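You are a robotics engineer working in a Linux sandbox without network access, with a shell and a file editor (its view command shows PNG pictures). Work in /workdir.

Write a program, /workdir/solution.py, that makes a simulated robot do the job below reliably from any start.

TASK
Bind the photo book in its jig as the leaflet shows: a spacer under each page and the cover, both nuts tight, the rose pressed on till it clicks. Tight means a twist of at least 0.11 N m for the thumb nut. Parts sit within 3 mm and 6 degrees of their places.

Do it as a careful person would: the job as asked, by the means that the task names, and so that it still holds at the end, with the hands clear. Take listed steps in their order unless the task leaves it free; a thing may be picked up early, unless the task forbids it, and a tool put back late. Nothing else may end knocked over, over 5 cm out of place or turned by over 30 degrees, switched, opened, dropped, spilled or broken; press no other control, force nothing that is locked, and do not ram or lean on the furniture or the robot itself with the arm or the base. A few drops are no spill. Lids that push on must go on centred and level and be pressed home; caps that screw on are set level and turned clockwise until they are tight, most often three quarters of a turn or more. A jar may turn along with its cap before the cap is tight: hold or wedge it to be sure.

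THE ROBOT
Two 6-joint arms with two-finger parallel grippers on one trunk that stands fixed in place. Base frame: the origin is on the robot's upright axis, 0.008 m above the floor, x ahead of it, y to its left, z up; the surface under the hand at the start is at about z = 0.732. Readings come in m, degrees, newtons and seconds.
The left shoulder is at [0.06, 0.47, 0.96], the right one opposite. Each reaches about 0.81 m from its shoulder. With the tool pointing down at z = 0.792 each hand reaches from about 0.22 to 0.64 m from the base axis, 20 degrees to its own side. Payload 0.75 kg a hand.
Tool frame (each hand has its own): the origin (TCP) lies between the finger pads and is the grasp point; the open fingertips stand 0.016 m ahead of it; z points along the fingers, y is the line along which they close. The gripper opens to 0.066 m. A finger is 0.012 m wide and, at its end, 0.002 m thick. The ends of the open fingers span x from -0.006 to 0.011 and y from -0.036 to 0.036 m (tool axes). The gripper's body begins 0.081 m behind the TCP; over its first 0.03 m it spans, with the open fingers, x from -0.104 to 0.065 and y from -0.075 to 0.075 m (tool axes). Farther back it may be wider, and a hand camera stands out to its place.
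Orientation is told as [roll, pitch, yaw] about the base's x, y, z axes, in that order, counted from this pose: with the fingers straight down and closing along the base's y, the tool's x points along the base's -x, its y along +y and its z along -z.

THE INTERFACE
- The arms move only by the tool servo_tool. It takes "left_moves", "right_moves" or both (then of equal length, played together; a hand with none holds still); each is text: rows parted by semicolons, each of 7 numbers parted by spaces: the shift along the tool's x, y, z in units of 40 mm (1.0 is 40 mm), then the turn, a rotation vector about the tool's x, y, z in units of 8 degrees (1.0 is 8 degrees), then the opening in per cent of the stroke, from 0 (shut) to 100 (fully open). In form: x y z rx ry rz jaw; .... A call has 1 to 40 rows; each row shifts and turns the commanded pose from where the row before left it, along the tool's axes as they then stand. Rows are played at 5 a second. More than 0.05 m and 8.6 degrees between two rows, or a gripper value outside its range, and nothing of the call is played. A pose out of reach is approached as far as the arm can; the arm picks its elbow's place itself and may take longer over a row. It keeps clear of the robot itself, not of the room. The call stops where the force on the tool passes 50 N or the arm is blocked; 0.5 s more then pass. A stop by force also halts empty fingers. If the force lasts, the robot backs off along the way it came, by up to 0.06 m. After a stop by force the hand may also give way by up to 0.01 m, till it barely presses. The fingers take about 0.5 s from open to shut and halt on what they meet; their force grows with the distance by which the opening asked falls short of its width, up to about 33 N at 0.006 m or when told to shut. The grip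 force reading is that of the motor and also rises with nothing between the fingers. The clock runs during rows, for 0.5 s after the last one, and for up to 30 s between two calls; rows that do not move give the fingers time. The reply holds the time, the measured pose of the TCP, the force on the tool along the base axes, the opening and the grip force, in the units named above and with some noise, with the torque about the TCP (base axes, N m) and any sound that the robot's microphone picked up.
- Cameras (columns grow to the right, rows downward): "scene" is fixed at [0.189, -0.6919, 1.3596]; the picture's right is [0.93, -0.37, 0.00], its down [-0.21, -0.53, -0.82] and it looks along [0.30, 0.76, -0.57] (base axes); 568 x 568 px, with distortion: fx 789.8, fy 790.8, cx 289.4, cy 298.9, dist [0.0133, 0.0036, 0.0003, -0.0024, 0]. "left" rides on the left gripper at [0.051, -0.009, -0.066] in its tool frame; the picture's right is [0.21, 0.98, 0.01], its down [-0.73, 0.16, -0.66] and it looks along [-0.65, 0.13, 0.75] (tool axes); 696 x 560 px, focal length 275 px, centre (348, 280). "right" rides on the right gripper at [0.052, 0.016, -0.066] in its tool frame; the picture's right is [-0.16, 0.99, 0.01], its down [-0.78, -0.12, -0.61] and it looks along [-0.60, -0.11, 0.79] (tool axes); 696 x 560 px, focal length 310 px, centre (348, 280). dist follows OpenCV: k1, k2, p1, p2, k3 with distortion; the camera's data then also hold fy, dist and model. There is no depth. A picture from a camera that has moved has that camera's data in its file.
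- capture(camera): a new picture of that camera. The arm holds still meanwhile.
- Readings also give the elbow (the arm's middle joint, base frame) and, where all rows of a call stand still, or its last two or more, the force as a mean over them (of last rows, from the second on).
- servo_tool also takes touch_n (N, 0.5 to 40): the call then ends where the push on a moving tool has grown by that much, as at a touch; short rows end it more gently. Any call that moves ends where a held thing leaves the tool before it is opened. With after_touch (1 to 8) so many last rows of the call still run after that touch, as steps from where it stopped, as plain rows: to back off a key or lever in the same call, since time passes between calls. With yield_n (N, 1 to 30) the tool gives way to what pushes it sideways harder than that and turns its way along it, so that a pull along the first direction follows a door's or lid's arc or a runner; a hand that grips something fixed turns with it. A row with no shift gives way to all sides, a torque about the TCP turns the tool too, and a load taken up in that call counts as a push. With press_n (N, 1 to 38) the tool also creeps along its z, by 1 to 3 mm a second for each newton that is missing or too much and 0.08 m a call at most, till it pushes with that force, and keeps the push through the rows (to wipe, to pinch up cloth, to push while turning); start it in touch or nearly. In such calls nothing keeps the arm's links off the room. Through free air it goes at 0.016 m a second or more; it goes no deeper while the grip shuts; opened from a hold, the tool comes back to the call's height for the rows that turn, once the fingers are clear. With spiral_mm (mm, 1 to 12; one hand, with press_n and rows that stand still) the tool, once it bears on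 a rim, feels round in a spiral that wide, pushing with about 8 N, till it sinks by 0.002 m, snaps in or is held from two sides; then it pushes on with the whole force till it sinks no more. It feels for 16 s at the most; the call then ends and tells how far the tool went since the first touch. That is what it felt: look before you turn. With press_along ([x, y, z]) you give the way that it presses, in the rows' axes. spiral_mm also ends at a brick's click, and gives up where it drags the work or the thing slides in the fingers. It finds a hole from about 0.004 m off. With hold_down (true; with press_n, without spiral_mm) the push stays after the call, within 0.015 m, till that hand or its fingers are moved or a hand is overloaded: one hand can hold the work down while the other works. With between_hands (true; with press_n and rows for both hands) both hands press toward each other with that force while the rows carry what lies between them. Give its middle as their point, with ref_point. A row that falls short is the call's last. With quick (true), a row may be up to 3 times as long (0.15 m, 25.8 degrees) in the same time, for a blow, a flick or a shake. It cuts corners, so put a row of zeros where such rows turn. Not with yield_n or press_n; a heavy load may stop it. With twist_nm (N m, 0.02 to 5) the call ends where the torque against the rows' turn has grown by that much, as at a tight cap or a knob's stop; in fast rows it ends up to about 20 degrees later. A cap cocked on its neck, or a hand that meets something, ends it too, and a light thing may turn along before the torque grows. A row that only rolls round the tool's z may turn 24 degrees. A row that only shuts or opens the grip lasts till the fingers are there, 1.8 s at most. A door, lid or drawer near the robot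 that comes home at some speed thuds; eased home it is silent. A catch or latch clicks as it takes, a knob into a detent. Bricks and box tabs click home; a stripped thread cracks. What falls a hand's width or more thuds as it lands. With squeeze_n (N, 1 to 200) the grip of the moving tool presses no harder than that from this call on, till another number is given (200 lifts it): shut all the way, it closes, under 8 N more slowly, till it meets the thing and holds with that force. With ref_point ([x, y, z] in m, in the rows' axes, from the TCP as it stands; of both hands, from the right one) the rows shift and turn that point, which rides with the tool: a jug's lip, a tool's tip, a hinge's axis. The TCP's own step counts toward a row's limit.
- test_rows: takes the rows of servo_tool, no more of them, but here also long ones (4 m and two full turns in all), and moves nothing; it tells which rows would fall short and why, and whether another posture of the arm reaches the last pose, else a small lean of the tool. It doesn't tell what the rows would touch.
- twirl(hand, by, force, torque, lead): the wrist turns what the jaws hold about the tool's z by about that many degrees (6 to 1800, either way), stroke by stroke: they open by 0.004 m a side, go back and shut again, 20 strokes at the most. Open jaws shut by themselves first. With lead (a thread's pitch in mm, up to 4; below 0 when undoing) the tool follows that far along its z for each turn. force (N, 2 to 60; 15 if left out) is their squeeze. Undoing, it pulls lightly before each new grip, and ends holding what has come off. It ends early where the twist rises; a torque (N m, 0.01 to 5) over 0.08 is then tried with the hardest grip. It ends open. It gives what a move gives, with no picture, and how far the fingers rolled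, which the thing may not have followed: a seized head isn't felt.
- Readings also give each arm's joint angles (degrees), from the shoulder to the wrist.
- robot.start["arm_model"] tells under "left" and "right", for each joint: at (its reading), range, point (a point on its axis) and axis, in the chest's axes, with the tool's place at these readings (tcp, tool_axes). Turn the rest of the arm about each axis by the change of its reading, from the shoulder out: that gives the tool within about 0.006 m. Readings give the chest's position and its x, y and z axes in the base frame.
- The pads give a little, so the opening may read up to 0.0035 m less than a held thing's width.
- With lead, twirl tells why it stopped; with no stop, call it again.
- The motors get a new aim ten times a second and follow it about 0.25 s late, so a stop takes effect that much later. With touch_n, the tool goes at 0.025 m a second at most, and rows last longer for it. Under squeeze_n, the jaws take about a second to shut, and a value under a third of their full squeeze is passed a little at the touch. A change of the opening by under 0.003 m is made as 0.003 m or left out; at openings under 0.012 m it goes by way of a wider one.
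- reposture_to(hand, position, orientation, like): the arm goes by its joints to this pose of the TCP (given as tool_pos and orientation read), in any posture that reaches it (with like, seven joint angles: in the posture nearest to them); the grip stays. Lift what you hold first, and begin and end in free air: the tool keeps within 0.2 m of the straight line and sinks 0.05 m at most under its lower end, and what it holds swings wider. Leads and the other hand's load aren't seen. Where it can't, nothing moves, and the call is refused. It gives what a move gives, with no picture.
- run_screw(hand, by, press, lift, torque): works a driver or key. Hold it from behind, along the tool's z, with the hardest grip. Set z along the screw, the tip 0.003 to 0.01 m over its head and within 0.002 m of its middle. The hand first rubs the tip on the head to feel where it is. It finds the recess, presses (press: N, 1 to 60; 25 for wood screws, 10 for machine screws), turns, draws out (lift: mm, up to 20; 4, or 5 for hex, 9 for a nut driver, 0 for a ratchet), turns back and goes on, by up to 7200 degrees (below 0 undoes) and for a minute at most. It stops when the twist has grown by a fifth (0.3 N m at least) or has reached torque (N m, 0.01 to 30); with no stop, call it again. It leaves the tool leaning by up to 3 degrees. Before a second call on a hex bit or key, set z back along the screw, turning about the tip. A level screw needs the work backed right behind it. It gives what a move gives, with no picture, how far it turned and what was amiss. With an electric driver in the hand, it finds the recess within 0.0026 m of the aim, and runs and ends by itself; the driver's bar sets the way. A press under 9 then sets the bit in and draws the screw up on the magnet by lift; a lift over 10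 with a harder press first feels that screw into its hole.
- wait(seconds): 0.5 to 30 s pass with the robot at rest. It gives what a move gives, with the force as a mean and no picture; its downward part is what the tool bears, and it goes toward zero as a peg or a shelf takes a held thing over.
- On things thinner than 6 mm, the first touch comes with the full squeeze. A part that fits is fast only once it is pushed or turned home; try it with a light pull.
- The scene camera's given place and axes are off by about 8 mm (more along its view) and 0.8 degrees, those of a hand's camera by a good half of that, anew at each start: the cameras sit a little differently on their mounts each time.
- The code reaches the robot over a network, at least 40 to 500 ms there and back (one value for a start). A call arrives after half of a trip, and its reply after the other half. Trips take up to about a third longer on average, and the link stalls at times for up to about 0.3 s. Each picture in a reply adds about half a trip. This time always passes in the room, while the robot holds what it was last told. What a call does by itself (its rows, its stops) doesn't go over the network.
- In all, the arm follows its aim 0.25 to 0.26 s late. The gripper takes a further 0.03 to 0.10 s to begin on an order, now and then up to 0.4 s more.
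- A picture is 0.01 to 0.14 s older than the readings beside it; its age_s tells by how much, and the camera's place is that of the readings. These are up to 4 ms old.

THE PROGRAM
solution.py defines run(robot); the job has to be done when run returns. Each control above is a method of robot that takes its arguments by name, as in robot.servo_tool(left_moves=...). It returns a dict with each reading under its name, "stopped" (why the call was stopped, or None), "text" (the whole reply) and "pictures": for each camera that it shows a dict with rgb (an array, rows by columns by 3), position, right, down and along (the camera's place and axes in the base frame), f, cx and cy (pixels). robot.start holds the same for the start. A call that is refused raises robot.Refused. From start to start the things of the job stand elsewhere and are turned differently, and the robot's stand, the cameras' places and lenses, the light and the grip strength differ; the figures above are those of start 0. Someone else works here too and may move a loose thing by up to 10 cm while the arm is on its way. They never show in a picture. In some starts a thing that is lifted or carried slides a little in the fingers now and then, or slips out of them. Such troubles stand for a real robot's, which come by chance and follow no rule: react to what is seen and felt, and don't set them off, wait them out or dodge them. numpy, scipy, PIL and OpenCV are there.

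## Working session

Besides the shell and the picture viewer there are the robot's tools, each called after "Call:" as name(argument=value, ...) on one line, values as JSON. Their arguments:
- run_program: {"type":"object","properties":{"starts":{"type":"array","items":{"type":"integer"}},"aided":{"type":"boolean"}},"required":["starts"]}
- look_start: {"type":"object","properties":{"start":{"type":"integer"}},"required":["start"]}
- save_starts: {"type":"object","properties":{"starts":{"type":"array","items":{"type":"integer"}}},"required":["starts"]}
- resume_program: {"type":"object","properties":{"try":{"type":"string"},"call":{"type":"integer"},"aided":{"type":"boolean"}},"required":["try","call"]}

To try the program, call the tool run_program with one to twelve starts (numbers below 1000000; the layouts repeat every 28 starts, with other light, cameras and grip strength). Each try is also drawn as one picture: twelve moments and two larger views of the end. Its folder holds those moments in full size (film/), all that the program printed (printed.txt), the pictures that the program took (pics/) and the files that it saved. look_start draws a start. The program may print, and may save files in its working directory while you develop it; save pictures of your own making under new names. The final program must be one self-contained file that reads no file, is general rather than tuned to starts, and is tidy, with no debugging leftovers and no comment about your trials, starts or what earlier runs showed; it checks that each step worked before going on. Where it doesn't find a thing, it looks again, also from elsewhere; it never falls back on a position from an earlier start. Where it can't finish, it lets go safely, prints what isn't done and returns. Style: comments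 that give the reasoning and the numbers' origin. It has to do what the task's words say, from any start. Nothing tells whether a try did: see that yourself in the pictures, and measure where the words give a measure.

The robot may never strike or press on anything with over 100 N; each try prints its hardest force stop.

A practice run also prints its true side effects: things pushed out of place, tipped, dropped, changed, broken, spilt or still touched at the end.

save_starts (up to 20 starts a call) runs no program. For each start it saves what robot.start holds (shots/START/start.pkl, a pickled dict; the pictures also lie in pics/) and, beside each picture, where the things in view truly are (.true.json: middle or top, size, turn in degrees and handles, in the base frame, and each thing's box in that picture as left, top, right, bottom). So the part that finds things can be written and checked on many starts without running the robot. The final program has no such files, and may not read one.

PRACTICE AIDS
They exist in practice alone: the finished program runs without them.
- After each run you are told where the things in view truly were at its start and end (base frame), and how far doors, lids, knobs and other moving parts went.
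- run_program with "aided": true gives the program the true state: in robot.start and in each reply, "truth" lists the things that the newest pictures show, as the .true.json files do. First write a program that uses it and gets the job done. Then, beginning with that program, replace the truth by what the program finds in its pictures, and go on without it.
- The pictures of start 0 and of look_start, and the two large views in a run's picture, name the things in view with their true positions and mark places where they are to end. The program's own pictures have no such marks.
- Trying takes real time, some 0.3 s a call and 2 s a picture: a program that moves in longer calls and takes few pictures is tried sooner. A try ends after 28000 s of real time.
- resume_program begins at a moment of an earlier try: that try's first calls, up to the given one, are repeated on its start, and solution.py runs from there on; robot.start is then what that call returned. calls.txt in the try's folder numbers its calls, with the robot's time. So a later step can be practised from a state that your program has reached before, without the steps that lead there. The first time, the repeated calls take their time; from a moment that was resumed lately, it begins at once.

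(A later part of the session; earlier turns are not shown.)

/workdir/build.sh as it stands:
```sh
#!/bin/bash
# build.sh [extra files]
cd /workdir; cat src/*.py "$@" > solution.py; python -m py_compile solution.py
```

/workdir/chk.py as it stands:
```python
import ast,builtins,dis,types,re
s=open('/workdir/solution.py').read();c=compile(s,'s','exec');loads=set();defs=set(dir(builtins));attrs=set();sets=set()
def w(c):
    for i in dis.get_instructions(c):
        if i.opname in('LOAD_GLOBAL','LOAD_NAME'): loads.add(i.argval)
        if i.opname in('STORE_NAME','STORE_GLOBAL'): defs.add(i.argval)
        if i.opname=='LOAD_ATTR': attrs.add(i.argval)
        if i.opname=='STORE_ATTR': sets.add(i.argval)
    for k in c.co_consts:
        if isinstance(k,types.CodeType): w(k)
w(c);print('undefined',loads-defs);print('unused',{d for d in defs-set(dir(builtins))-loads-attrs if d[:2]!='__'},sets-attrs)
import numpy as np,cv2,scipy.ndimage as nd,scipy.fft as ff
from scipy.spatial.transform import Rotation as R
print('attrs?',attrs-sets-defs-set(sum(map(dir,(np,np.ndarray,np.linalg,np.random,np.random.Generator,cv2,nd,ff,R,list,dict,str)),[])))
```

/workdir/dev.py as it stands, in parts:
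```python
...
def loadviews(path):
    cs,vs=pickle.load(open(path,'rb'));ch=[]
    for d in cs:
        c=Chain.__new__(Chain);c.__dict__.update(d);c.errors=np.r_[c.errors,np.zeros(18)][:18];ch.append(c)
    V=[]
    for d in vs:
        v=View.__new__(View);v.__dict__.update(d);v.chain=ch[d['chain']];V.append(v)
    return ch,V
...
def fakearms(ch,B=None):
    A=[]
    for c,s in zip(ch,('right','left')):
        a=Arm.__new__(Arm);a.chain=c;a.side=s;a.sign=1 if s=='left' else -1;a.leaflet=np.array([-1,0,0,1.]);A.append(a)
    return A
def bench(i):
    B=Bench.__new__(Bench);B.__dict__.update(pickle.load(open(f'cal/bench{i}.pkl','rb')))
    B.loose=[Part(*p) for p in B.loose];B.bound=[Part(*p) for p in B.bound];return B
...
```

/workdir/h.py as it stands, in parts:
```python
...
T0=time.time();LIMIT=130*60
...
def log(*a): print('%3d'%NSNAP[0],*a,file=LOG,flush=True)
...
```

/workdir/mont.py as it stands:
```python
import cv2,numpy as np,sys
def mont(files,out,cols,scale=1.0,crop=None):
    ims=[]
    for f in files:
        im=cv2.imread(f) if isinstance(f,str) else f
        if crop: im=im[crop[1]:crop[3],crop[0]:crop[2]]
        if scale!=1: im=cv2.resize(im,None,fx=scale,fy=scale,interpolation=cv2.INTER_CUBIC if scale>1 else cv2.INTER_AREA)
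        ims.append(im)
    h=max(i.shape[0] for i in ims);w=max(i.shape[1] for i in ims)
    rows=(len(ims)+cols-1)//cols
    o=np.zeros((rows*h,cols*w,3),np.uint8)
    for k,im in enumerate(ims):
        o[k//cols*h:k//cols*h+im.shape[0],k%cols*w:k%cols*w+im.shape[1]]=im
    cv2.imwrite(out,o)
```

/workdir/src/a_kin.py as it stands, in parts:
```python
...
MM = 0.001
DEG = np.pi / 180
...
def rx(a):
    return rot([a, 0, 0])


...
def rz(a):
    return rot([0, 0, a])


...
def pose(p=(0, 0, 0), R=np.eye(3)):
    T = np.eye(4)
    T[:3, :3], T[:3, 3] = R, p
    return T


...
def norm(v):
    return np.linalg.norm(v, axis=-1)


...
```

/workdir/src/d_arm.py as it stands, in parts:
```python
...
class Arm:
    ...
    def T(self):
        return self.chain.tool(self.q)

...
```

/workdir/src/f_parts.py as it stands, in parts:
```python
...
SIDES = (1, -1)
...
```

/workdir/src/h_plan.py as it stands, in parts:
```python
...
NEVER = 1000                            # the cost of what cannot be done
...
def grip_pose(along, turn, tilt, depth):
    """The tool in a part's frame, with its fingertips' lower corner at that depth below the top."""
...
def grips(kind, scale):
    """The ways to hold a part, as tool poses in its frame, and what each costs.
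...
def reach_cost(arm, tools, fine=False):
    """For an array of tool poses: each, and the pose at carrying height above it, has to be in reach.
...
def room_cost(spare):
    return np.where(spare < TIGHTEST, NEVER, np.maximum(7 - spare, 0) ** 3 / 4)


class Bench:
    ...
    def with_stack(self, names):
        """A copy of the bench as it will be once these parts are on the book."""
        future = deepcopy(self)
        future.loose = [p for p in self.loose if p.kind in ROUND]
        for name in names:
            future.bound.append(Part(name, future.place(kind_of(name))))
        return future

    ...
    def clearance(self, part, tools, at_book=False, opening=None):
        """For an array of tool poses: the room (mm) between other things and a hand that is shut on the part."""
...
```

```bash
cd /workdir && cat > t.py <<'E'
from dev import *
dice=np.random.default_rng(0);R=[]
names=['spacer','pink','spacer','blue','spacer','yellow','spacer','green','spacer','cover']
for i in range(18):
    ch,V=loadviews(f'cal/{i}.pkl');B=bench(i);A=fakearms(ch);F=B.with_stack(names)
    for p in F.loose:
        G,own=grips(p.kind,B.scale);T0=p.T
        G2=np.array([[pose(R=rz(a*DEG))@pose([0,0,-5*MM],rx(s*r*DEG))@grip_pose(0,0,t*DEG,0) for s in SIDES for r in(15,30) for t in(0,15,30)] for a in range(0,360,15)])
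        d=norm(F.grid[...,:2]-T0[:2,3]);S=F.grid[(d>.03)&(d<.1)&(F.spare>.02)]
        for s in S[dice.permutation(len(S))[:8]]:
            p.T=pose([*s[:2],T0[2,3]]);o=[]
            for g in (G,G2):
                t=np.min([reach_cost(a,p.T@g) for a in A],0);u=t<NEVER
                o.append((t[u]+room_cost(F.clearance(p,p.T@g[u]))).min(initial=1000) if u.any() else 1000)
            R.append((min(norm(a.chain.shoulder[:2]-s[:2]) for a in A),*o,min(norm(a.chain.shoulder[:2]-T0[:2,3]) for a in A)))
        p.T=T0
R=np.array(R);print(len(R),np.sort(R[::8,3])[-6:]*1000)
for lo,hi in((0,.6),(.6,.65),(.65,.7),(.7,.73),(.73,.76),(.76,1)):
    S=R[(R[:,0]>=lo)&(R[:,0]<hi)];print(lo,hi,len(S),(S[:,1]>=1000).sum(),(S[:,1:3].min(1)>=1000).sum())
E
python t.py
```

```text
432 [688.01 689.66 690.52 695.41 698.3  704.96]
0 0.6 187 0 0
0.6 0.65 103 0 0
0.65 0.7 97 2 0
0.7 0.73 31 9 5
0.73 0.76 12 12 12
0.76 1 2 2 2
```

```bash
cd /workdir && ./build.sh h.py && python chk.py; rm -f STOP; df -h . | tail -1
```

```text
undefined set()
unused {'truth', 'extra', 'restore', 'run'} {'angle'}
attrs? {'flock', 'path', 'servo_tool', 'detect', 'start', 'exists', 'toarray', 'capture', 'csr_matrix', 'CDLL', 'trainIdx', 'equations', 'compute', 'LOCK_EX', 'pt', '__dict__', 'register', 'queryIdx', 'malloc_trim', 'knnMatch', 'Refused'}
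/dev/vda        252G   24G   58G  30% /
```

Call:
run_program(starts=[18,19,20,21,22,23,24,25,26,27,44,30])

```text
start 18: the program ran to its end; ended at 2774 s after 1512 calls; force stops 0; side effects: none; picture: runs/034_start18/film.png
truly, at the start (base frame, m): spacer strip middle [0.329, 0.113, 0.76], turned -3.0 degrees; book page middle [0.5, 0.211, 0.762], turned -107.0 degrees; spacer strip middle [0.334, 0.06, 0.76], turned -12.0 degrees; book page middle [0.582, 0.203, 0.762], turned 71.0 degrees; spacer strip middle [0.324, 0.017, 0.76], turned 6.0 degrees; book page middle [0.412, 0.215, 0.762], turned 79.0 degrees; spacer strip middle [0.336, -0.008, 0.76], turned 9.0 degrees; book page middle [0.407, -0.156, 0.762], turned -45.0 degrees; spacer strip middle [0.333, -0.06, 0.76], turned -14.0 degrees; book cover middle [0.32, -0.192, 0.763], turned -69.0 degrees; thumb nut middle [0.595, 0.046, 0.755], turned 168.0 degrees; thumb nut middle [0.601, -0.2, 0.755], turned 136.0 degrees; rose button middle [0.428, 0.114, 0.757], turned 174.0 degrees; board rest middle [0.367, -0.179, 0.754], turned -65.0 degrees; board rest middle [0.333, 0.013, 0.754], turned -6.0 degrees; pink mailer left inner wall middle [0.238, -0.283, 0.75], turned to -0.0 degrees (shut 90.0, open 0.0)
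truly, at the end (base frame, m): spacer strip middle [0.514, 0.018, 0.761], turned 83.0 degrees; book page middle [0.494, 0.02, 0.759], turned -96.0 degrees; book page middle [0.494, 0.02, 0.766], turned -96.0 degrees; book page middle [0.494, 0.021, 0.773], turned -97.0 degrees; book page middle [0.494, 0.02, 0.78], turned -97.0 degrees; book cover middle [0.494, 0.02, 0.787], turned -96.0 degrees; thumb nut middle [0.518, 0.053, 0.792], turned 16.0 degrees; thumb nut middle [0.509, -0.018, 0.792], turned 109.0 degrees; rose button middle [0.486, 0.021, 0.795], turned -75.0 degrees; pink mailer middle [0.274, -0.456, 0.75], turned -78.0 degrees; pink mailer back wall middle [0.352, -0.439, 0.75], turned to -0.0 degrees (shut 90.0, open 0.0); shop counter middle [0.387, 0.41, 0.764], turned -100.0 degrees; pink mailer front wall middle [0.196, -0.472, 0.75], turned to 0.0 degrees (shut 90.0, open 0.0); pink mailer left back ear middle [0.33, -0.345, 0.75], turned to 0.0 degrees (shut 90.0, open 0.0); pink mailer left outer wall middle [0.251, -0.349, 0.75], turned to -0.0 degrees (shut 90.0, open 0.0); pink mailer right back ear middle [0.37, -0.534, 0.75], turned to 0.0 degrees (shut 90.0, open 0.0)
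truly, parts that move: pink mailer left inner wall turns from 90 (shut) to 0 (open) degrees: -0 at the start, -0 to -0 on the way, -0 at the end; pink mailer left lid wing turns from 90 (shut) to 0 (open) degrees: 0 at the start, 0 to 0 on the way, 0 at the end; pink mailer left back ear turns from 90 (shut) to 0 (open) degrees: 0 at the start, 0 to 0 on the way, 0 at the end; pink mailer back wall turns from 90 (shut) to 0 (open) degrees: -0 at the start, -0 to -0 on the way, -0 at the end; pink mailer front wall turns from 90 (shut) to 0 (open) degrees: 0 at the start, 0 to 0 on the way, 0 at the end; pink mailer left outer wall turns from 90 (shut) to 0 (open) degrees: -0 at the start, -0 to -0 on the way, -0 at the end; pink mailer left wall top turns from 90 (shut) to 0 (open) degrees: -0 at the start, -0 to -0 on the way, -0 at the end; pink mailer right back ear turns from 90 (shut) to 0 (open) degrees: 0 at the start, 0 to 0 on the way, 0 at the end
Looking again, since the part did not go on.
The book is bound: both nuts are tight and the rose has clicked.

start 19: the program ran to its end; ended at 1946 s after 1187 calls; force stops 0; side effects: none; picture: runs/034_start19/film.png
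truly, at the start (base frame, m): spacer strip middle [0.332, 0.11, 0.748], turned -8.0 degrees; book page middle [0.343, 0.227, 0.749], turned 105.0 degrees; spacer strip middle [0.33, 0.077, 0.748], turned -9.0 degrees; book page middle [0.307, -0.184, 0.75], turned 100.0 degrees; spacer strip middle [0.327, 0.061, 0.748], turned -7.0 degrees; book page middle [0.441, 0.223, 0.749], turned -97.0 degrees; spacer strip middle [0.313, 0.009, 0.748], turned 3.0 degrees; book page middle [0.391, -0.186, 0.75], turned 81.0 degrees; spacer strip middle [0.316, -0.055, 0.748], turned -2.0 degrees; book cover middle [0.544, 0.21, 0.749], turned 95.0 degrees; thumb nut middle [0.418, -0.03, 0.741], turned -69.0 degrees; thumb nut middle [0.488, 0.136, 0.741], turned 74.0 degrees; rose button middle [0.587, 0.022, 0.743], turned -174.0 degrees; board rest middle [0.436, 0.223, 0.741], turned -96.0 degrees; board rest middle [0.348, -0.188, 0.741], turned -93.0 degrees; rose pot middle [0.421, 0.37, 0.751], turned -80.0 degrees
truly, at the end (base frame, m): book page middle [0.47, 0.015, 0.745], turned -91.0 degrees; book page middle [0.471, 0.016, 0.752], turned -91.0 degrees; book page middle [0.47, 0.016, 0.758], turned -91.0 degrees; book page middle [0.471, 0.016, 0.765], turned -91.0 degrees; book cover middle [0.47, 0.015, 0.772], turned -90.0 degrees; thumb nut middle [0.488, -0.018, 0.776], turned 159.0 degrees; thumb nut middle [0.489, 0.048, 0.776], turned -12.0 degrees; rose button middle [0.463, 0.015, 0.778], turned 125.0 degrees; shop counter middle [0.308, 0.422, 0.751], turned -39.0 degrees; pink mailer front wall middle [0.272, -0.489, 0.737], turned to 0.0 degrees (shut 90.0, open 0.0); pink mailer left front ear middle [0.273, -0.393, 0.737], turned to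 -0.0 degrees (shut 90.0, open 0.0); pink mailer middle [0.351, -0.489, 0.737], turned -90.0 degrees; dress form middle [0.373, 0.409, 0.752], turned -114.0 degrees; pink mailer left outer wall middle [0.351, -0.38, 0.737], turned to -0.0 degrees (shut 90.0, open 0.0); pink mailer left wall top middle [0.351, -0.346, 0.737], turned to -0.0 degrees (shut 90.0, open 0.0); pink mailer right front ear middle [0.273, -0.585, 0.737], turned to -0.0 degrees (shut 90.0, open 0.0)
truly, parts that move: pink mailer left inner wall turns from 90 (shut) to 0 (open) degrees: -0 at the start, -0 to -0 on the way, -0 at the end; pink mailer left front ear turns from 90 (shut) to 0 (open) degrees: -0 at the start, -0 to -0 on the way, -0 at the end; pink mailer left outer wall turns from 90 (shut) to 0 (open) degrees: -0 at the start, -0 to -0 on the way, -0 at the end; pink mailer left wall top turns from 90 (shut) to 0 (open) degrees: -0 at the start, -0 to -0 on the way, -0 at the end; pink mailer front wall turns from 90 (shut) to 0 (open) degrees: 0 at the start, 0 to 0 on the way, 0 at the end; pink mailer right front ear turns from 90 (shut) to 0 (open) degrees: -0 at the start, -0 to -0 on the way, -0 at the end
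The book is bound: both nuts are tight and the rose has clicked.

start 20: the program ran to its end; ended at 1848 s after 1053 calls; force stops 0; side effects: none; picture: runs/034_start20/film.png
truly, at the start (base frame, m): spacer strip middle [0.322, 0.091, 0.754], turned 3.0 degrees; book page middle [0.393, 0.183, 0.755], turned -95.0 degrees; spacer strip middle [0.304, 0.024, 0.754], turned 8.0 degrees; book page middle [0.575, 0.182, 0.755], turned -88.0 degrees; spacer strip middle [0.305, -0.017, 0.754], turned -13.0 degrees; book page middle [0.333, -0.195, 0.756], turned 85.0 degrees; spacer strip middle [0.297, -0.061, 0.754], turned -11.0 degrees; book page middle [0.482, 0.186, 0.755], turned 73.0 degrees; spacer strip middle [0.282, -0.084, 0.754], turned -20.0 degrees; book cover middle [0.251, -0.202, 0.757], turned -95.0 degrees; thumb nut middle [0.527, 0.02, 0.748], turned 173.0 degrees; thumb nut middle [0.524, -0.097, 0.748], turned 123.0 degrees; rose button middle [0.489, -0.133, 0.75], turned -69.0 degrees; board rest middle [0.292, -0.198, 0.748], turned -84.0 degrees; pink mailer left inner wall middle [0.301, -0.318, 0.744], turned to -0.0 degrees (shut 90.0, open 0.0); board rest middle [0.298, -0.006, 0.747], turned -11.0 degrees
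truly, at the end (base frame, m): book page middle [0.459, -0.032, 0.752], turned -94.0 degrees; book page middle [0.459, -0.031, 0.759], turned -94.0 degrees; book page middle [0.459, -0.031, 0.766], turned -94.0 degrees; book page middle [0.46, -0.031, 0.772], turned -94.0 degrees; book cover middle [0.461, -0.031, 0.779], turned -94.0 degrees; thumb nut middle [0.481, 0.002, 0.784], turned 99.0 degrees; thumb nut middle [0.477, -0.067, 0.784], turned 169.0 degrees; rose button middle [0.453, -0.031, 0.786], turned -163.0 degrees; shop counter middle [0.347, 0.439, 0.758], turned -70.0 degrees; pink mailer middle [0.273, -0.492, 0.744], turned -99.0 degrees; pink mailer left outer wall middle [0.29, -0.384, 0.744], turned to -0.0 degrees (shut 90.0, open 0.0); pink mailer left back ear middle [0.365, -0.408, 0.744], turned to 0.0 degrees (shut 90.0, open 0.0); pink mailer back wall middle [0.352, -0.504, 0.744], turned to -0.0 degrees (shut 90.0, open 0.0); pink mailer left wall top middle [0.295, -0.35, 0.744], turned to -0.0 degrees (shut 90.0, open 0.0); pink mailer left front ear middle [0.211, -0.384, 0.744], turned to -0.0 degrees (shut 90.0, open 0.0); pink mailer front wall middle [0.195, -0.479, 0.744], turned to 0.0 degrees (shut 90.0, open 0.0)
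truly, parts that move: pink mailer left inner wall turns from 90 (shut) to 0 (open) degrees: -0 at the start, -0 to -0 on the way, -0 at the end; pink mailer left outer wall turns from 90 (shut) to 0 (open) degrees: -0 at the start, -0 to -0 on the way, -0 at the end; pink mailer back wall turns from 90 (shut) to 0 (open) degrees: -0 at the start, -0 to -0 on the way, -0 at the end; pink mailer left wall top turns from 90 (shut) to 0 (open) degrees: -0 at the start, -0 to -0 on the way, -0 at the end; pink mailer left back ear turns from 90 (shut) to 0 (open) degrees: 0 at the start, 0 to 0 on the way, 0 at the end; pink mailer left front ear turns from 90 (shut) to 0 (open) degrees: -0 at the start, -0 to -0 on the way, -0 at the end; pink mailer front wall turns from 90 (shut) to 0 (open) degrees: 0 at the start, 0 to 0 on the way, 0 at the end
The book is bound: both nuts are tight and the rose has clicked.

start 21: the program ran to its end; ended at 1719 s after 893 calls; force stops 0; side effects: none; picture: runs/034_start21/film.png
truly, at the start (base frame, m): spacer strip middle [0.31, 0.063, 0.752], turned -4.0 degrees; book page middle [0.337, -0.231, 0.755], turned -93.0 degrees; spacer strip middle [0.293, 0.033, 0.752], turned -12.0 degrees; book page middle [0.495, 0.116, 0.755], turned -105.0 degrees; spacer strip middle [0.302, -0.026, 0.752], turned 2.0 degrees; book page middle [0.41, 0.14, 0.755], turned 66.0 degrees; spacer strip middle [0.285, -0.088, 0.752], turned -23.0 degrees; book page middle [0.25, -0.219, 0.755], turned 89.0 degrees; spacer strip middle [0.284, -0.131, 0.752], turned -11.0 degrees; book cover middle [0.326, 0.167, 0.755], turned -107.0 degrees; thumb nut middle [0.481, -0.096, 0.747], turned 32.0 degrees; thumb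 nut middle [0.461, -0.28, 0.747], turned 6.0 degrees; rose button middle [0.42, -0.255, 0.749], turned 42.0 degrees; board rest middle [0.413, 0.141, 0.746], turned -107.0 degrees; board rest middle [0.29, -0.033, 0.746], turned -7.0 degrees; board rest middle [0.29, -0.224, 0.746], turned -100.0 degrees
truly, at the end (base frame, m): spacer strip middle [0.429, -0.062, 0.774], turned 83.0 degrees; book page middle [0.409, -0.06, 0.752], turned -97.0 degrees; spacer strip middle [0.429, -0.062, 0.767], turned -97.0 degrees; book page middle [0.409, -0.06, 0.759], turned -97.0 degrees; spacer strip middle [0.428, -0.062, 0.753], turned -97.0 degrees; book page middle [0.408, -0.06, 0.765], turned -96.0 degrees; book page middle [0.408, -0.06, 0.772], turned -97.0 degrees; spacer strip middle [0.429, -0.062, 0.76], turned -97.0 degrees; book cover middle [0.409, -0.06, 0.78], turned -97.0 degrees; thumb nut middle [0.432, -0.026, 0.785], turned -21.0 degrees; thumb nut middle [0.424, -0.098, 0.785], turned 53.0 degrees; rose button middle [0.401, -0.059, 0.787], turned -57.0 degrees; shop counter middle [0.322, 0.38, 0.758], turned -108.0 degrees; chimney middle [0.368, 0.374, 0.758], turned -129.0 degrees; pink mailer left back ear middle [0.332, -0.472, 0.743], turned to 0.0 degrees (shut 90.0, open 0.0); pink mailer left outer wall middle [0.254, -0.459, 0.743], turned to -0.0 degrees (shut 90.0, open 0.0)
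truly, parts that move: pink mailer left back ear turns from 90 (shut) to 0 (open) degrees: 0 at the start, 0 to 0 on the way, 0 at the end; pink mailer left outer wall turns from 90 (shut) to 0 (open) degrees: -0 at the start, -0 to -0 on the way, -0 at the end; pink mailer left wall top turns from 90 (shut) to 0 (open) degrees: -0 at the start, -0 to -0 on the way, -0 at the end; pink mailer left inner wall turns from 90 (shut) to 0 (open) degrees: -0 at the start, -0 to -0 on the way, -0 at the end; pink mailer left lid wing turns from 90 (shut) to 0 (open) degrees: 0 at the start, 0 to 0 on the way, 0 at the end
The book is bound: both nuts are tight and the rose has clicked.

start 22: the program ran to its end; ended at 1690 s after 1066 calls; force stops 0; side effects: none; picture: runs/034_start22/film.png
truly, at the start (base frame, m): spacer strip middle [0.32, 0.127, 0.755], turned 2.0 degrees; book page middle [0.422, 0.253, 0.756], turned 96.0 degrees; spacer strip middle [0.322, 0.085, 0.755], turned -10.0 degrees; book page middle [0.351, 0.241, 0.756], turned 101.0 degrees; spacer strip middle [0.317, -0.002, 0.755], turned -11.0 degrees; book page middle [0.558, -0.102, 0.756], turned -113.0 degrees; spacer strip middle [0.326, -0.027, 0.755], turned -3.0 degrees; book page middle [0.512, 0.266, 0.756], turned -79.0 degrees; spacer strip middle [0.322, -0.054, 0.755], turned -10.0 degrees; book cover middle [0.463, -0.095, 0.757], turned 102.0 degrees; thumb nut middle [0.574, 0.034, 0.749], turned -82.0 degrees; thumb nut middle [0.428, 0.154, 0.749], turned 105.0 degrees; rose button middle [0.396, 0.138, 0.751], turned -152.0 degrees; rose pot middle [0.391, 0.402, 0.759], turned -64.0 degrees; board rest middle [0.428, 0.252, 0.748], turned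 -80.0 degrees; shop counter middle [0.315, 0.427, 0.76], turned -58.0 degrees
truly, at the end (base frame, m): book cover middle [0.469, 0.047, 0.779], turned -84.0 degrees; thumb nut middle [0.485, 0.082, 0.784], turned -62.0 degrees; thumb nut middle [0.491, 0.015, 0.784], turned -20.0 degrees; rose button middle [0.462, 0.046, 0.786], turned -56.0 degrees; shop counter middle [0.315, 0.427, 0.76], turned -58.0 degrees; chimney middle [0.363, 0.477, 0.761], turned -106.0 degrees; rose pot middle [0.391, 0.402, 0.759], turned -64.0 degrees; pink mailer left front ear middle [0.333, -0.418, 0.745], turned to -0.0 degrees (shut 90.0, open 0.0); pink mailer front wall middle [0.362, -0.51, 0.745], turned to 0.0 degrees (shut 90.0, open 0.0); rose pot middle [0.441, 0.453, 0.759], turned -68.0 degrees; shop base middle [0.303, 0.588, 0.75], turned -138.0 degrees; pink mailer left outer wall middle [0.403, -0.382, 0.745], turned to -0.0 degrees (shut 90.0, open 0.0); pink mailer left wall top middle [0.393, -0.35, 0.745], turned to -0.0 degrees (shut 90.0, open 0.0); pink mailer middle [0.437, -0.485, 0.745], turned -72.0 degrees; pink mailer left inner wall middle [0.383, -0.318, 0.745], turned to -0.0 degrees (shut 90.0, open 0.0); pink mailer right front ear middle [0.393, -0.601, 0.745], turned to -0.0 degrees (shut 90.0, open 0.0)
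truly, parts that move: pink mailer left inner wall turns from 90 (shut) to 0 (open) degrees: -0 at the start, -0 to -0 on the way, -0 at the end; pink mailer left outer wall turns from 90 (shut) to 0 (open) degrees: -0 at the start, -0 to -0 on the way, -0 at the end; pink mailer left wall top turns from 90 (shut) to 0 (open) degrees: -0 at the start, -0 to -0 on the way, -0 at the end; pink mailer left front ear turns from 90 (shut) to 0 (open) degrees: -0 at the start, -0 to -0 on the way, -0 at the end; pink mailer front wall turns from 90 (shut) to 0 (open) degrees: 0 at the start, 0 to 0 on the way, 0 at the end; pink mailer right front ear turns from 90 (shut) to 0 (open) degrees: -0 at the start, -0 to -0 on the way, -0 at the end
Looking again, since the right arm stopped short: stopped in row 9 (right hand): the held thing left the tool; the commanded pose is now the measured one.
The book is bound: both nuts are tight and the rose has clicked.

start 23: the program ran to its end; ended at 1544 s after 781 calls; force stops 0; side effects: none; picture: runs/034_start23/film.png
truly, at the start (base frame, m): spacer strip middle [0.414, -0.035, 0.742], turned -5.0 degrees; book page middle [0.496, 0.073, 0.745], turned 72.0 degrees; spacer strip middle [0.41, -0.083, 0.742], turned -5.0 degrees; book page middle [0.576, 0.069, 0.745], turned -107.0 degrees; spacer strip middle [0.4, -0.141, 0.742], turned 11.0 degrees; book page middle [0.4, -0.334, 0.744], turned 92.0 degrees; spacer strip middle [0.388, -0.194, 0.742], turned -14.0 degrees; book page middle [0.481, -0.365, 0.744], turned 83.0 degrees; spacer strip middle [0.398, -0.225, 0.742], turned -5.0 degrees; book cover middle [0.403, 0.091, 0.745], turned -89.0 degrees; thumb nut middle [0.545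, -0.228, 0.737], turned 139.0 degrees; thumb nut middle [0.667, -0.241, 0.737], turned 137.0 degrees; rose button middle [0.613, -0.299, 0.739], turned -61.0 degrees; board rest middle [0.44, -0.346, 0.735], turned -111.0 degrees; board rest middle [0.423, -0.129, 0.735], turned -12.0 degrees; dress form middle [0.443, 0.221, 0.747], turned -112.0 degrees
truly, at the end (base frame, m): book page middle [0.56, -0.147, 0.741], turned -95.0 degrees; book page middle [0.56, -0.147, 0.748], turned -95.0 degrees; book page middle [0.56, -0.146, 0.755], turned -95.0 degrees; book page middle [0.56, -0.146, 0.762], turned -95.0 degrees; book cover middle [0.56, -0.146, 0.769], turned -95.0 degrees; thumb nut middle [0.576, -0.185, 0.774], turned 107.0 degrees; thumb nut middle [0.583, -0.113, 0.779], turned -44.0 degrees; rose button middle [0.613, -0.299, 0.739], turned -61.0 degrees; pink mailer left inner wall middle [0.407, -0.499, 0.732], turned to -0.0 degrees (shut 90.0, open 0.0); pink mailer left wall top middle [0.407, -0.532, 0.732], turned to -0.0 degrees (shut 90.0, open 0.0); pink mailer left front ear middle [0.329, -0.578, 0.732], turned to -0.0 degrees (shut 90.0, open 0.0); pink mailer left outer wall middle [0.407, -0.566, 0.732], turned to -0.0 degrees (shut 90.0, open 0.0); board rest middle [0.44, -0.346, 0.735], turned -110.0 degrees; shop counter middle [0.451, 0.302, 0.748], turned -60.0 degrees; pink mailer left back ear middle [0.485, -0.58, 0.732], turned to 0.0 degrees (shut 90.0, open 0.0); pink mailer front wall middle [0.327, -0.675, 0.732], turned to 0.0 degrees (shut 90.0, open 0.0)
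truly, parts that move: pink mailer left inner wall turns from 90 (shut) to 0 (open) degrees: -0 at the start, -0 to -0 on the way, -0 at the end; pink mailer left front ear turns from 90 (shut) to 0 (open) degrees: -0 at the start, -0 to -0 on the way, -0 at the end; pink mailer left outer wall turns from 90 (shut) to 0 (open) degrees: -0 at the start, -0 to -0 on the way, -0 at the end; pink mailer left wall top turns from 90 (shut) to 0 (open) degrees: -0 at the start, -0 to -0 on the way, -0 at the end; pink mailer left back ear turns from 90 (shut) to 0 (open) degrees: 0 at the start, 0 to 0 on the way, 0 at the end; pink mailer front wall turns from 90 (shut) to 0 (open) degrees: 0 at the start, 0 to 0 on the way, 0 at the end
Looking again, since the book does not lie as it did.
Looking again, since the part is no longer where it was.
Looking again, since the part is no longer where it was.
Looking again, since the part is no longer where it was.
Not done: nut, rose (4 tries at it failed).

start 24: the program crashed; ended at 89 s after 42 calls; force stops 0; side effects: none; picture: runs/034_start24/film.png
truly, at the start (base frame, m): spacer strip middle [0.356, -0.028, 0.759], turned 17.0 degrees; book page middle [0.381, -0.319, 0.761], turned -58.0 degrees; spacer strip middle [0.355, -0.079, 0.759], turned -5.0 degrees; book page middle [0.426, 0.128, 0.76], turned -83.0 degrees; spacer strip middle [0.367, -0.107, 0.759], turned 2.0 degrees; book page middle [0.454, -0.278, 0.761], turned -55.0 degrees; spacer strip middle [0.358, -0.156, 0.759], turned 5.0 degrees; book page middle [0.518, 0.133, 0.76], turned -74.0 degrees; spacer strip middle [0.362, -0.2, 0.758], turned 5.0 degrees; book cover middle [0.349, 0.127, 0.761], turned -87.0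 degrees; thumb nut middle [0.434, -0.065, 0.753], turned -151.0 degrees; thumb nut middle [0.606, 0.068, 0.753], turned 98.0 degrees; rose button middle [0.469, 0.017, 0.755], turned -143.0 degrees; board rest middle [0.378, -0.104, 0.752], turned 11.0 degrees; board rest middle [0.414, -0.3, 0.753], turned -57.0 degrees; board rest middle [0.429, 0.125, 0.752], turned -82.0 degrees
truly, at the end (base frame, m): spacer strip middle [0.356, -0.028, 0.759], turned 17.0 degrees; book page middle [0.381, -0.319, 0.761], turned -58.0 degrees; spacer strip middle [0.355, -0.079, 0.759], turned -5.0 degrees; book page middle [0.426, 0.128, 0.76], turned -83.0 degrees; spacer strip middle [0.367, -0.107, 0.759], turned 2.0 degrees; book page middle [0.454, -0.278, 0.761], turned -55.0 degrees; spacer strip middle [0.358, -0.156, 0.759], turned 5.0 degrees; book page middle [0.518, 0.133, 0.76], turned -74.0 degrees; spacer strip middle [0.362, -0.2, 0.758], turned 5.0 degrees; book cover middle [0.349, 0.127, 0.761], turned -87.0 degrees; thumb nut middle [0.434, -0.065, 0.753], turned -151.0 degrees; thumb nut middle [0.606, 0.068, 0.753], turned 98.0 degrees; rose button middle [0.469, 0.017, 0.755], turned -143.0 degrees; board rest middle [0.429, 0.125, 0.752], turned -82.0 degrees; dress form middle [0.406, 0.255, 0.763], turned -54.0 degrees; rose pot middle [0.453, 0.275, 0.762], turned -124.0 degrees
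truly, parts that move: pink mailer left front ear turns from 90 (shut) to 0 (open) degrees: -0 at the start, -0 to -0 on the way, -0 at the end; pink mailer front wall turns from 90 (shut) to 0 (open) degrees: 0 at the start, 0 to 0 on the way, 0 at the end
Traceback (most recent call last):
  File "solution.py", line 2045, in run
    order = job.persist(job.get_bearings, tries=3)
  File "solution.py", line 1867, in persist
    return step(*about)
  File "solution.py", line 1893, in get_bearings
    self.bench = Bench(views, calibrate([arm.chain for arm in self.arms], views))
                 ~~~~~^^^^^^^^^^^^^^^^^^^^^^^^^^^^^^^^^^^^^^^^^^^^^^^^^^^^^^^^^^^
  File "solution.py", line 1103, in __init__
    self.update(views, kind)
    ~~~~~~~~~~~^^^^^^^^^^^^^
  File "solution.py", line 1189, in update
    fits = find(views, kind, self.scale, self.table + height, left,
  File "solution.py", line 966, in find
    fit = Fit(near, SHAPES[kind], T, scale, [5 * MM] * 3 + [6 * DEG] * 3 + [scale_doubt], (2, 1.5, 1, 0.7))
  File "solution.py", line 458, in __init__
    found = [(v, find_edges(v, shape, T, scale, reach * MM)) for v in views]
                 ~~~~~~~~~~^^^^^^^^^^^^^^^^^^^^^^^^^^^^^^^^
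  File "solution.py", line 418, in find_edges
    seen = view.sees(at)
  File "solution.py", line 233, in sees
    return sample(self.free, pixels, cv2.INTER_NEAREST) > 0
           ~~~~~~^^^^^^^^^^^^^^^^^^^^^^^^^^^^^^^^^^^^^^
  File "solution.py", line 238, in sample
    values = cv2.remap(image, grid.astype(np.float32), None, how)
cv2.error: OpenCV(4.12.0) /io/opencv/modules/imgproc/src/imgwarp.cpp:1703: error: (-215:Assertion failed) !_map1.empty() in function 'remap'

start 25: the program ran to its end; ended at 4058 s after 1240 calls; force stops 1, the hardest at 50 N; side effects: none; picture: runs/034_start25/film.png
truly, at the start (base frame, m): spacer strip middle [0.395, 0.051, 0.749], turned 13.0 degrees; book page middle [0.607, 0.188, 0.76], turned -102.0 degrees; spacer strip middle [0.408, -0.003, 0.759], turned 3.0 degrees; book page middle [0.539, -0.262, 0.76], turned -113.0 degrees; spacer strip middle [0.404, -0.022, 0.759], turned 6.0 degrees; book page middle [0.442, 0.181, 0.76], turned -89.0 degrees; spacer strip middle [0.424, -0.075, 0.756], turned 13.0 degrees; book page middle [0.445, -0.234, 0.76], turned 39.0 degrees; spacer strip middle [0.433, -0.117, 0.754], turned 13.0 degrees; book cover middle [0.522, 0.184, 0.761], turned 91.0 degrees; thumb nut middle [0.35, -0.206, 0.753], turned -19.0 degrees; thumb nut middle [0.65, -0.163, 0.753], turned -180.0 degrees; rose button middle [0.535, -0.118, 0.755], turned 0.0 degrees; board rest middle [0.382, -0.067, 0.752], turned -21.0 degrees; dress form middle [0.389, 0.315, 0.764], turned -31.0 degrees; board rest middle [0.522, 0.184, 0.752], turned -89.0 degrees
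truly, at the end (base frame, m): spacer strip middle [0.383, 0.033, 0.749], turned 29.0 degrees; book page middle [0.607, 0.188, 0.76], turned -102.0 degrees; spacer strip middle [0.511, 0.013, 0.756], turned -86.0 degrees; book page middle [0.539, -0.262, 0.76], turned -113.0 degrees; spacer strip middle [0.495, 0.013, 0.759], turned -84.0 degrees; book page middle [0.442, 0.181, 0.76], turned -89.0 degrees; spacer strip middle [0.482, -0.05, 0.758], turned -21.0 degrees; book page middle [0.445, -0.234, 0.76], turned 39.0 degrees; spacer strip middle [0.38, -0.122, 0.751], turned 21.0 degrees; book cover middle [0.522, 0.184, 0.761], turned 91.0 degrees; thumb nut middle [0.35, -0.206, 0.753], turned -19.0 degrees; thumb nut middle [0.65, -0.163, 0.753], turned -180.0 degrees; rose button middle [0.535, -0.118, 0.755], turned 0.0 degrees; pink mailer left front ear middle [0.381, -0.498, 0.749], turned to -0.0 degrees (shut 90.0, open 0.0); chimney middle [0.455, 0.407, 0.762], turned -125.0 degrees; dress form middle [0.389, 0.315, 0.764], turned -31.0 degrees
truly, parts that move: pink mailer left inner wall turns from 90 (shut) to 0 (open) degrees: -0 at the start, -0 to -0 on the way, -0 at the end; pink mailer left wall top turns from 90 (shut) to 0 (open) degrees: -0 at the start, -0 to -0 on the way, -0 at the end; pink mailer left outer wall turns from 90 (shut) to 0 (open) degrees: -0 at the start, -0 to -0 on the way, -0 at the end; pink mailer left front ear turns from 90 (shut) to 0 (open) degrees: -0 at the start, -0 to -0 on the way, -0 at the end
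Looking again, since the spacer part does not sit in its place.
Looking again, since the spacer part does not sit in its place.
Looking again, since the fingers did not get down to the spacer.
Looking again, since the fingers did not get down to the spacer.
Looking again, since the right arm stopped short: stopped in row 6 (right hand): the force on the tool passed its limit at 50 N (the readings are from after the stop); the commanded pose is now the measured one.
Looking again, since the fingers did not get down to the spacer.
Looking again, since the spacer part does not sit in its place.
Not done: spacer, pink, spacer, blue, spacer, yellow, spacer, green, spacer, cover, nut, nut, rose (7 tries at it failed).

start 26: the program ran to its end; ended at 4729 s after 1375 calls; force stops 1, the hardest at 50 N; side effects: none; picture: runs/034_start26/film.png
truly, at the start (base frame, m): spacer strip middle [0.406, 0.096, 0.747], turned 0.0 degrees; book page middle [0.581, 0.24, 0.749], turned -79.0 degrees; spacer strip middle [0.431, 0.043, 0.747], turned 0.0 degrees; book page middle [0.491, 0.22, 0.749], turned -68.0 degrees; spacer strip middle [0.403, 0.028, 0.747], turned -1.0 degrees; book page middle [0.401, 0.2, 0.749], turned -66.0 degrees; spacer strip middle [0.409, -0.041, 0.747], turned -16.0 degrees; book page middle [0.509, -0.15, 0.748], turned 110.0 degrees; spacer strip middle [0.418, -0.084, 0.747], turned 1.0 degrees; book cover middle [0.416, -0.193, 0.749], turned 110.0 degrees; thumb nut middle [0.676, 0.16, 0.741], turned 30.0 degrees; thumb nut middle [0.629, -0.048, 0.741], turned -3.0 degrees; rose button middle [0.619, -0.232, 0.743], turned 5.0 degrees; board rest middle [0.401, -0.002, 0.74], turned -4.0 degrees; board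 rest middle [0.47, -0.175, 0.74], turned -57.0 degrees; pink mailer left inner wall middle [0.421, -0.348, 0.737], turned to -0.0 degrees (shut 90.0, open 0.0)
truly, at the end (base frame, m): spacer strip middle [0.545, 0.049, 0.746], turned -5.0 degrees; book page middle [0.581, 0.24, 0.749], turned -79.0 degrees; spacer strip middle [0.536, 0.006, 0.747], turned 17.0 degrees; book page middle [0.491, 0.22, 0.749], turned -68.0 degrees; spacer strip middle [0.55, -0.03, 0.746], turned -26.0 degrees; book page middle [0.401, 0.2, 0.749], turned -66.0 degrees; spacer strip middle [0.552, -0.076, 0.746], turned 10.0 degrees; book page middle [0.555, -0.184, 0.748], turned 104.0 degrees; spacer strip middle [0.394, -0.079, 0.737], turned -1.0 degrees; book cover middle [0.462, -0.218, 0.749], turned 97.0 degrees; thumb nut middle [0.676, 0.16, 0.741], turned 30.0 degrees; thumb nut middle [0.629, -0.048, 0.741], turned -3.0 degrees; rose button middle [0.619, -0.232, 0.743], turned 5.0 degrees; pink mailer left front ear middle [0.383, -0.453, 0.737], turned to -0.0 degrees (shut 90.0, open 0.0); pink mailer front wall middle [0.422, -0.541, 0.737], turned to 0.0 degrees (shut 90.0, open 0.0); pink mailer left wall top middle [0.435, -0.378, 0.737], turned to -0.0 degrees (shut 90.0, open 0.0)
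truly, parts that move: pink mailer left inner wall turns from 90 (shut) to 0 (open) degrees: -0 at the start, -0 to -0 on the way, -0 at the end; pink mailer left front ear turns from 90 (shut) to 0 (open) degrees: -0 at the start, -0 to -0 on the way, -0 at the end; pink mailer left wall top turns from 90 (shut) to 0 (open) degrees: -0 at the start, -0 to -0 on the way, -0 at the end; pink mailer left outer wall turns from 90 (shut) to 0 (open) degrees: -0 at the start, -0 to -0 on the way, -0 at the end; pink mailer front wall turns from 90 (shut) to 0 (open) degrees: 0 at the start, 0 to 0 on the way, 0 at the end
Looking again, since a pose is out of the right arm's reach.
Looking again, since the spacer part does not sit in its place.
Looking again, since the spacer part does not sit in its place.
Looking again, since the spacer part does not sit in its place.
Looking again, since the spacer part does not sit in its place.
Looking again, since the fingers did not get down to the spacer.
Looking again, since the right arm stopped short: stopped in row 9 (right hand): the force on the tool passed its limit at 50 N (the readings are from after the stop); the commanded pose is now the measured one.
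Looking again, since the spacer part does not sit in its place.
Not done: spacer, pink, spacer, blue, spacer, yellow, spacer, green, spacer, cover, nut, nut, rose (7 tries at it failed).

start 27: the program ran to its end; ended at 1847 s after 1129 calls; force stops 0; side effects: none; picture: runs/034_start27/film.png
truly, at the start (base frame, m): spacer strip middle [0.342, 0.103, 0.753], turned -22.0 degrees; book page middle [0.338, -0.198, 0.755], turned -94.0 degrees; spacer strip middle [0.337, 0.065, 0.753], turned 1.0 degrees; book page middle [0.32, 0.207, 0.754], turned 82.0 degrees; spacer strip middle [0.332, 0.043, 0.753], turned 2.0 degrees; book page middle [0.401, 0.204, 0.754], turned 72.0 degrees; spacer strip middle [0.331, -0.03, 0.753], turned -1.0 degrees; book page middle [0.48, 0.186, 0.754], turned 72.0 degrees; spacer strip middle [0.318, -0.081, 0.753], turned -19.0 degrees; book cover middle [0.422, -0.193, 0.755], turned -75.0 degrees; thumb nut middle [0.548, -0.164, 0.746], turned 164.0 degrees; thumb nut middle [0.568, -0.108, 0.746], turned 118.0 degrees; rose button middle [0.412, -0.1, 0.748], turned -100.0 degrees; board rest middle [0.4, 0.201, 0.746], turned -97.0 degrees; board rest middle [0.379, -0.192, 0.746], turned -77.0 degrees; shop counter middle [0.421, 0.353, 0.757], turned -90.0 degrees
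truly, at the end (base frame, m): spacer strip middle [0.521, -0.008, 0.759], turned 89.0 degrees; book page middle [0.501, -0.008, 0.751], turned -91.0 degrees; spacer strip middle [0.521, -0.008, 0.772], turned 89.0 degrees; book page middle [0.502, -0.008, 0.757], turned -92.0 degrees; spacer strip middle [0.521, -0.008, 0.765], turned 89.0 degrees; book page middle [0.502, -0.008, 0.764], turned -91.0 degrees; spacer strip middle [0.52, -0.009, 0.752], turned -91.0 degrees; book page middle [0.502, -0.008, 0.77], turned -91.0 degrees; spacer strip middle [0.521, -0.008, 0.745], turned -91.0 degrees; book cover middle [0.501, -0.008, 0.778], turned -91.0 degrees; thumb nut middle [0.521, 0.026, 0.782], turned 55.0 degrees; rose button middle [0.494, -0.008, 0.784], turned 108.0 degrees; pink mailer front wall middle [0.31, -0.455, 0.742], turned to 0.0 degrees (shut 90.0, open 0.0); pink mailer middle [0.389, -0.462, 0.742], turned -95.0 degrees; pink mailer left front ear middle [0.32, -0.359, 0.742], turned to -0.0 degrees (shut 90.0, open 0.0); pink mailer right front ear middle [0.303, -0.551, 0.742], turned to -0.0 degrees (shut 90.0, open 0.0)
truly, parts that move: pink mailer left inner wall turns from 90 (shut) to 0 (open) degrees: -0 at the start, -0 to -0 on the way, -0 at the end; pink mailer left wall top turns from 90 (shut) to 0 (open) degrees: -0 at the start, -0 to -0 on the way, -0 at the end; pink mailer left outer wall turns from 90 (shut) to 0 (open) degrees: -0 at the start, -0 to -0 on the way, -0 at the end; pink mailer front wall turns from 90 (shut) to 0 (open) degrees: 0 at the start, 0 to 0 on the way, 0 at the end; pink mailer left front ear turns from 90 (shut) to 0 (open) degrees: -0 at the start, -0 to -0 on the way, -0 at the end; pink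 mailer left back ear turns from 90 (shut) to 0 (open) degrees: 0 at the start, 0 to 0 on the way, 0 at the end; pink mailer right front ear turns from 90 (shut) to 0 (open) degrees: -0 at the start, -0 to -0 on the way, -0 at the end
Looking again, since the part is no longer where it was.
Looking again, since the part is no longer where it was.
The book is bound: both nuts are tight and the rose has clicked.

start 44: the program ran to its end; ended at 2566 s after 1764 calls; force stops 2, the hardest at 50 N; side effects: none; picture: runs/034_start44/film.png
truly, at the start (base frame, m): spacer strip middle [0.372, 0.101, 0.751], turned -1.0 degrees; book page middle [0.476, -0.188, 0.752], turned -56.0 degrees; spacer strip middle [0.374, 0.019, 0.751], turned -15.0 degrees; book page middle [0.366, 0.217, 0.753], turned 78.0 degrees; spacer strip middle [0.363, -0.016, 0.751], turned 5.0 degrees; book page middle [0.397, -0.23, 0.752], turned -36.0 degrees; spacer strip middle [0.39, -0.046, 0.751], turned 18.0 degrees; book page middle [0.551, 0.212, 0.753], turned 87.0 degrees; spacer strip middle [0.376, -0.114, 0.741], turned -1.0 degrees; book cover middle [0.452, 0.215, 0.754], turned 90.0 degrees; thumb nut middle [0.618, 0.038, 0.745], turned 130.0 degrees; thumb nut middle [0.594, -0.004, 0.745], turned 51.0 degrees; rose button middle [0.48, -0.072, 0.747], turned 87.0 degrees; rose pot middle [0.465, 0.375, 0.754], turned -58.0 degrees; board rest middle [0.457, 0.218, 0.744], turned -91.0 degrees; dress form middle [0.355, 0.348, 0.755], turned -126.0 degrees
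truly, at the end (base frame, m): book page middle [0.529, 0.015, 0.749], turned -85.0 degrees; spacer strip middle [0.549, 0.017, 0.751], turned -85.0 degrees; book page middle [0.53, 0.015, 0.756], turned -85.0 degrees; spacer strip middle [0.549, 0.017, 0.764], turned -85.0 degrees; book page middle [0.53, 0.015, 0.763], turned -85.0 degrees; book page middle [0.53, 0.015, 0.77], turned -85.0 degrees; spacer strip middle [0.549, 0.017, 0.771], turned 95.0 degrees; book cover middle [0.529, 0.015, 0.777], turned -84.0 degrees; thumb nut middle [0.546, 0.052, 0.782], turned 59.0 degrees; thumb nut middle [0.552, -0.019, 0.782], turned -19.0 degrees; rose button middle [0.522, 0.014, 0.784], turned 137.0 degrees; shop counter middle [0.335, 0.4, 0.755], turned -49.0 degrees; dress form middle [0.355, 0.348, 0.755], turned -126.0 degrees; pink mailer left front ear middle [0.401, -0.417, 0.74], turned to -0.0 degrees (shut 90.0, open 0.0); pink mailer front wall middle [0.423, -0.51, 0.74], turned to 0.0 degrees (shut 90.0, open 0.0); chimney middle [0.455, 0.452, 0.755], turned -63.0 degrees
truly, parts that move: pink mailer left inner wall turns from 90 (shut) to 0 (open) degrees: -0 at the start, -0 to -0 on the way, -0 at the end; pink mailer left outer wall turns from 90 (shut) to 0 (open) degrees: -0 at the start, -0 to -0 on the way, -0 at the end; pink mailer left wall top turns from 90 (shut) to 0 (open) degrees: -0 at the start, -0 to -0 on the way, -0 at the end; pink mailer left front ear turns from 90 (shut) to 0 (open) degrees: -0 at the start, -0 to -0 on the way, -0 at the end; pink mailer front wall turns from 90 (shut) to 0 (open) degrees: 0 at the start, 0 to 0 on the way, 0 at the end
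Looking again, since the part is no longer where it was.
Looking again, since the part did not go on.
Looking again, since the left arm stopped short: stopped in row 6 (left hand): the force on the tool passed its limit at 50 N (the readings are from after the stop); the commanded pose is now the measured one.
Looking again, since the left arm stopped short: stopped in row 6 (left hand): the force on the tool passed its limit at 50 N (the readings are from after the stop); the commanded pose is now the measured one.
The book is bound: both nuts are tight and the rose has clicked.

start 30: the program ran to its end; ended at 1727 s after 1104 calls; force stops 0; side effects: none; picture: runs/034_start30/film.png
truly, at the start (base frame, m): spacer strip middle [0.345, 0.153, 0.761], turned 8.0 degrees; book page middle [0.372, 0.276, 0.763], turned -98.0 degrees; spacer strip middle [0.349, 0.126, 0.761], turned 17.0 degrees; book page middle [0.498, -0.132, 0.763], turned -76.0 degrees; spacer strip middle [0.365, 0.074, 0.761], turned -3.0 degrees; book page middle [0.461, 0.256, 0.763], turned -114.0 degrees; spacer strip middle [0.36, 0.03, 0.761], turned -4.0 degrees; book page middle [0.341, -0.194, 0.763], turned 114.0 degrees; spacer strip middle [0.373, -0.039, 0.76], turned 8.0 degrees; book cover middle [0.421, -0.155, 0.763], turned -71.0 degrees; thumb nut middle [0.578, 0.014, 0.755], turned 68.0 degrees; thumb nut middle [0.575, -0.077, 0.755], turned 86.0 degrees; rose button middle [0.597, 0.146, 0.757], turned 83.0 degrees; board rest middle [0.344, 0.043, 0.754], turned 1.0 degrees; board rest middle [0.414, 0.265, 0.754], turned 80.0 degrees; book back board middle [0.495, 0.042, 0.772], turned -90.0 degrees
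truly, at the end (base frame, m): book cover middle [0.495, 0.043, 0.786], turned -90.0 degrees; thumb nut middle [0.514, 0.078, 0.791], turned -104.0 degrees; thumb nut middle [0.514, 0.008, 0.791], turned -21.0 degrees; rose button middle [0.487, 0.043, 0.794], turned 36.0 degrees; shop counter middle [0.372, 0.447, 0.764], turned -92.0 degrees; pink mailer front wall middle [0.293, -0.456, 0.75], turned to 0.0 degrees (shut 90.0, open 0.0); dress form middle [0.363, 0.38, 0.765], turned -56.0 degrees; pink mailer middle [0.372, -0.461, 0.75], turned -94.0 degrees; pink mailer left front ear middle [0.301, -0.36, 0.75], turned to -0.0 degrees (shut 90.0, open 0.0); chimney middle [0.433, 0.453, 0.766], turned -122.0 degrees; pink mailer right front ear middle [0.288, -0.552, 0.75], turned to -0.0 degrees (shut 90.0, open 0.0); rose pot middle [0.439, 0.402, 0.763], turned -92.0 degrees; pink mailer left outer wall middle [0.379, -0.352, 0.75], turned to -0.0 degrees (shut 90.0, open 0.0); pink mailer right outer wall middle [0.365, -0.57, 0.75], turned to -0.0 degrees (shut 90.0, open 0.0); pink mailer back wall middle [0.452, -0.466, 0.75], turned to -0.0 degrees (shut 90.0, open 0.0); pink mailer left wall top middle [0.381, -0.318, 0.75], turned to -0.0 degrees (shut 90.0, open 0.0)
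truly, parts that move: pink mailer left inner wall turns from 90 (shut) to 0 (open) degrees: -0 at the start, -0 to -0 on the way, -0 at the end; pink mailer left wall top turns from 90 (shut) to 0 (open) degrees: -0 at the start, -0 to -0 on the way, -0 at the end; pink mailer front wall turns from 90 (shut) to 0 (open) degrees: 0 at the start, 0 to 0 on the way, 0 at the end; pink mailer left front ear turns from 90 (shut) to 0 (open) degrees: -0 at the start, -0 to -0 on the way, -0 at the end; pink mailer right front ear turns from 90 (shut) to 0 (open) degrees: -0 at the start, -0 to -0 on the way, -0 at the end; pink mailer left outer wall turns from 90 (shut) to 0 (open) degrees: -0 at the start, -0 to -0 on the way, -0 at the end; pink mailer right outer wall turns from 90 (shut) to 0 (open) degrees: -0 at the start, -0 to -0 on the way, -0 at the end; pink mailer back wall turns from 90 (shut) to 0 (open) degrees: -0 at the start, -0 to -0 on the way, -0 at the end
The book is bound: both nuts are tight and the rose has clicked.
```

```bash
cd /workdir; cat > g.sh <<'E'
grep 'TROUB\|ALSO\|cost\|MISS\|inspect\|RESEAT\|INJECT\|shove\|twist\|bench\|tighten' runs/$1/log.txt | tr -s ' ' | cut -c1-115
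E
chmod +x g.sh; ./g.sh 034_start25 | head -8; echo;  ./g.sh 034_start26 | head -8; cat top.py
```

```text
 0 bench [558.66 -26.09 748.7 ] -89.5 scale 0.986 13
 4 shove spacer left cost 24.0 True [395.03 52.16 749.81] [ 3.09 -13.65 -0. ]
 16 shove spacer right cost 24.0 False [ 433.41 -118.89 754.75] [-30.74 -8.9 -0. ]
 28 shove spacer right cost 24.0 False [425.02 -78.23 756.6 ] [30.49 9.72 0. ]
 36 shove spacer right cost 24.0 False [411.75 -7.61 759.95] [31.86 2.96 0. ]
 44 shove spacer right cost 35.2 False [408.8 -26.85 759.71] [-31.72 -4.25 -0. ]
 56 shove spacer left cost 48.0 False [396.9 38.88 750.15] [-31.2 -7.11 -0. ]
 56 TROUBLE mount the spacer part does not sit in its place

 0 TROUBLE get_bearings a pose is out of the right arm's reach
 0 bench [579.21 34.16 736.14] -84.2 scale 0.973 13
 8 shove spacer left cost 24.0 False [407.42 95.03 746.84] [32. 0.03 0. ]
 20 shove spacer right cost 24.0 False [419.35 -86.03 746.34] [-32. -0.08 -0. ]
 36 shove spacer right cost 24.0 False [409.66 -42.24 745.88] [-30.58 9.43 0. ]
 48 shove spacer left cost 41.6 False [404.84 26.53 747.28] [-31.98 1.02 0. ]
 56 shove spacer left cost 26.2 False [432.63 42.32 746.11] [-32. 0.55 -0. ]
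 68 shove spacer left cost 48.0 False [430.14 95.05 747.04] [-32. 0.47 -0. ]
from dev import *
def top(i,res=.8*MM):
    ch,V,X=cal(i);B=bench(i)
    g=level_grid([.12,-.36],[.72,.36],res,B.table+.01);S=[]
    for v in V:
        px=v.pixels(g);im=sample(v.rgb,px).astype(np.float32);im[~v.sees(px)]=np.nan;S.append(im)
    import warnings;warnings.simplefilter('ignore')
    im=np.nan_to_num(np.nanmedian(S,0)).astype(np.uint8)[::-1,::-1,::-1].copy()
    cv2.putText(im,str(i),(5,25),0,.9,(0,0,255),2);return im
if __name__=='__main__': tile([top(int(i),1.3*MM) for i in sys.argv[1:]],3)
```

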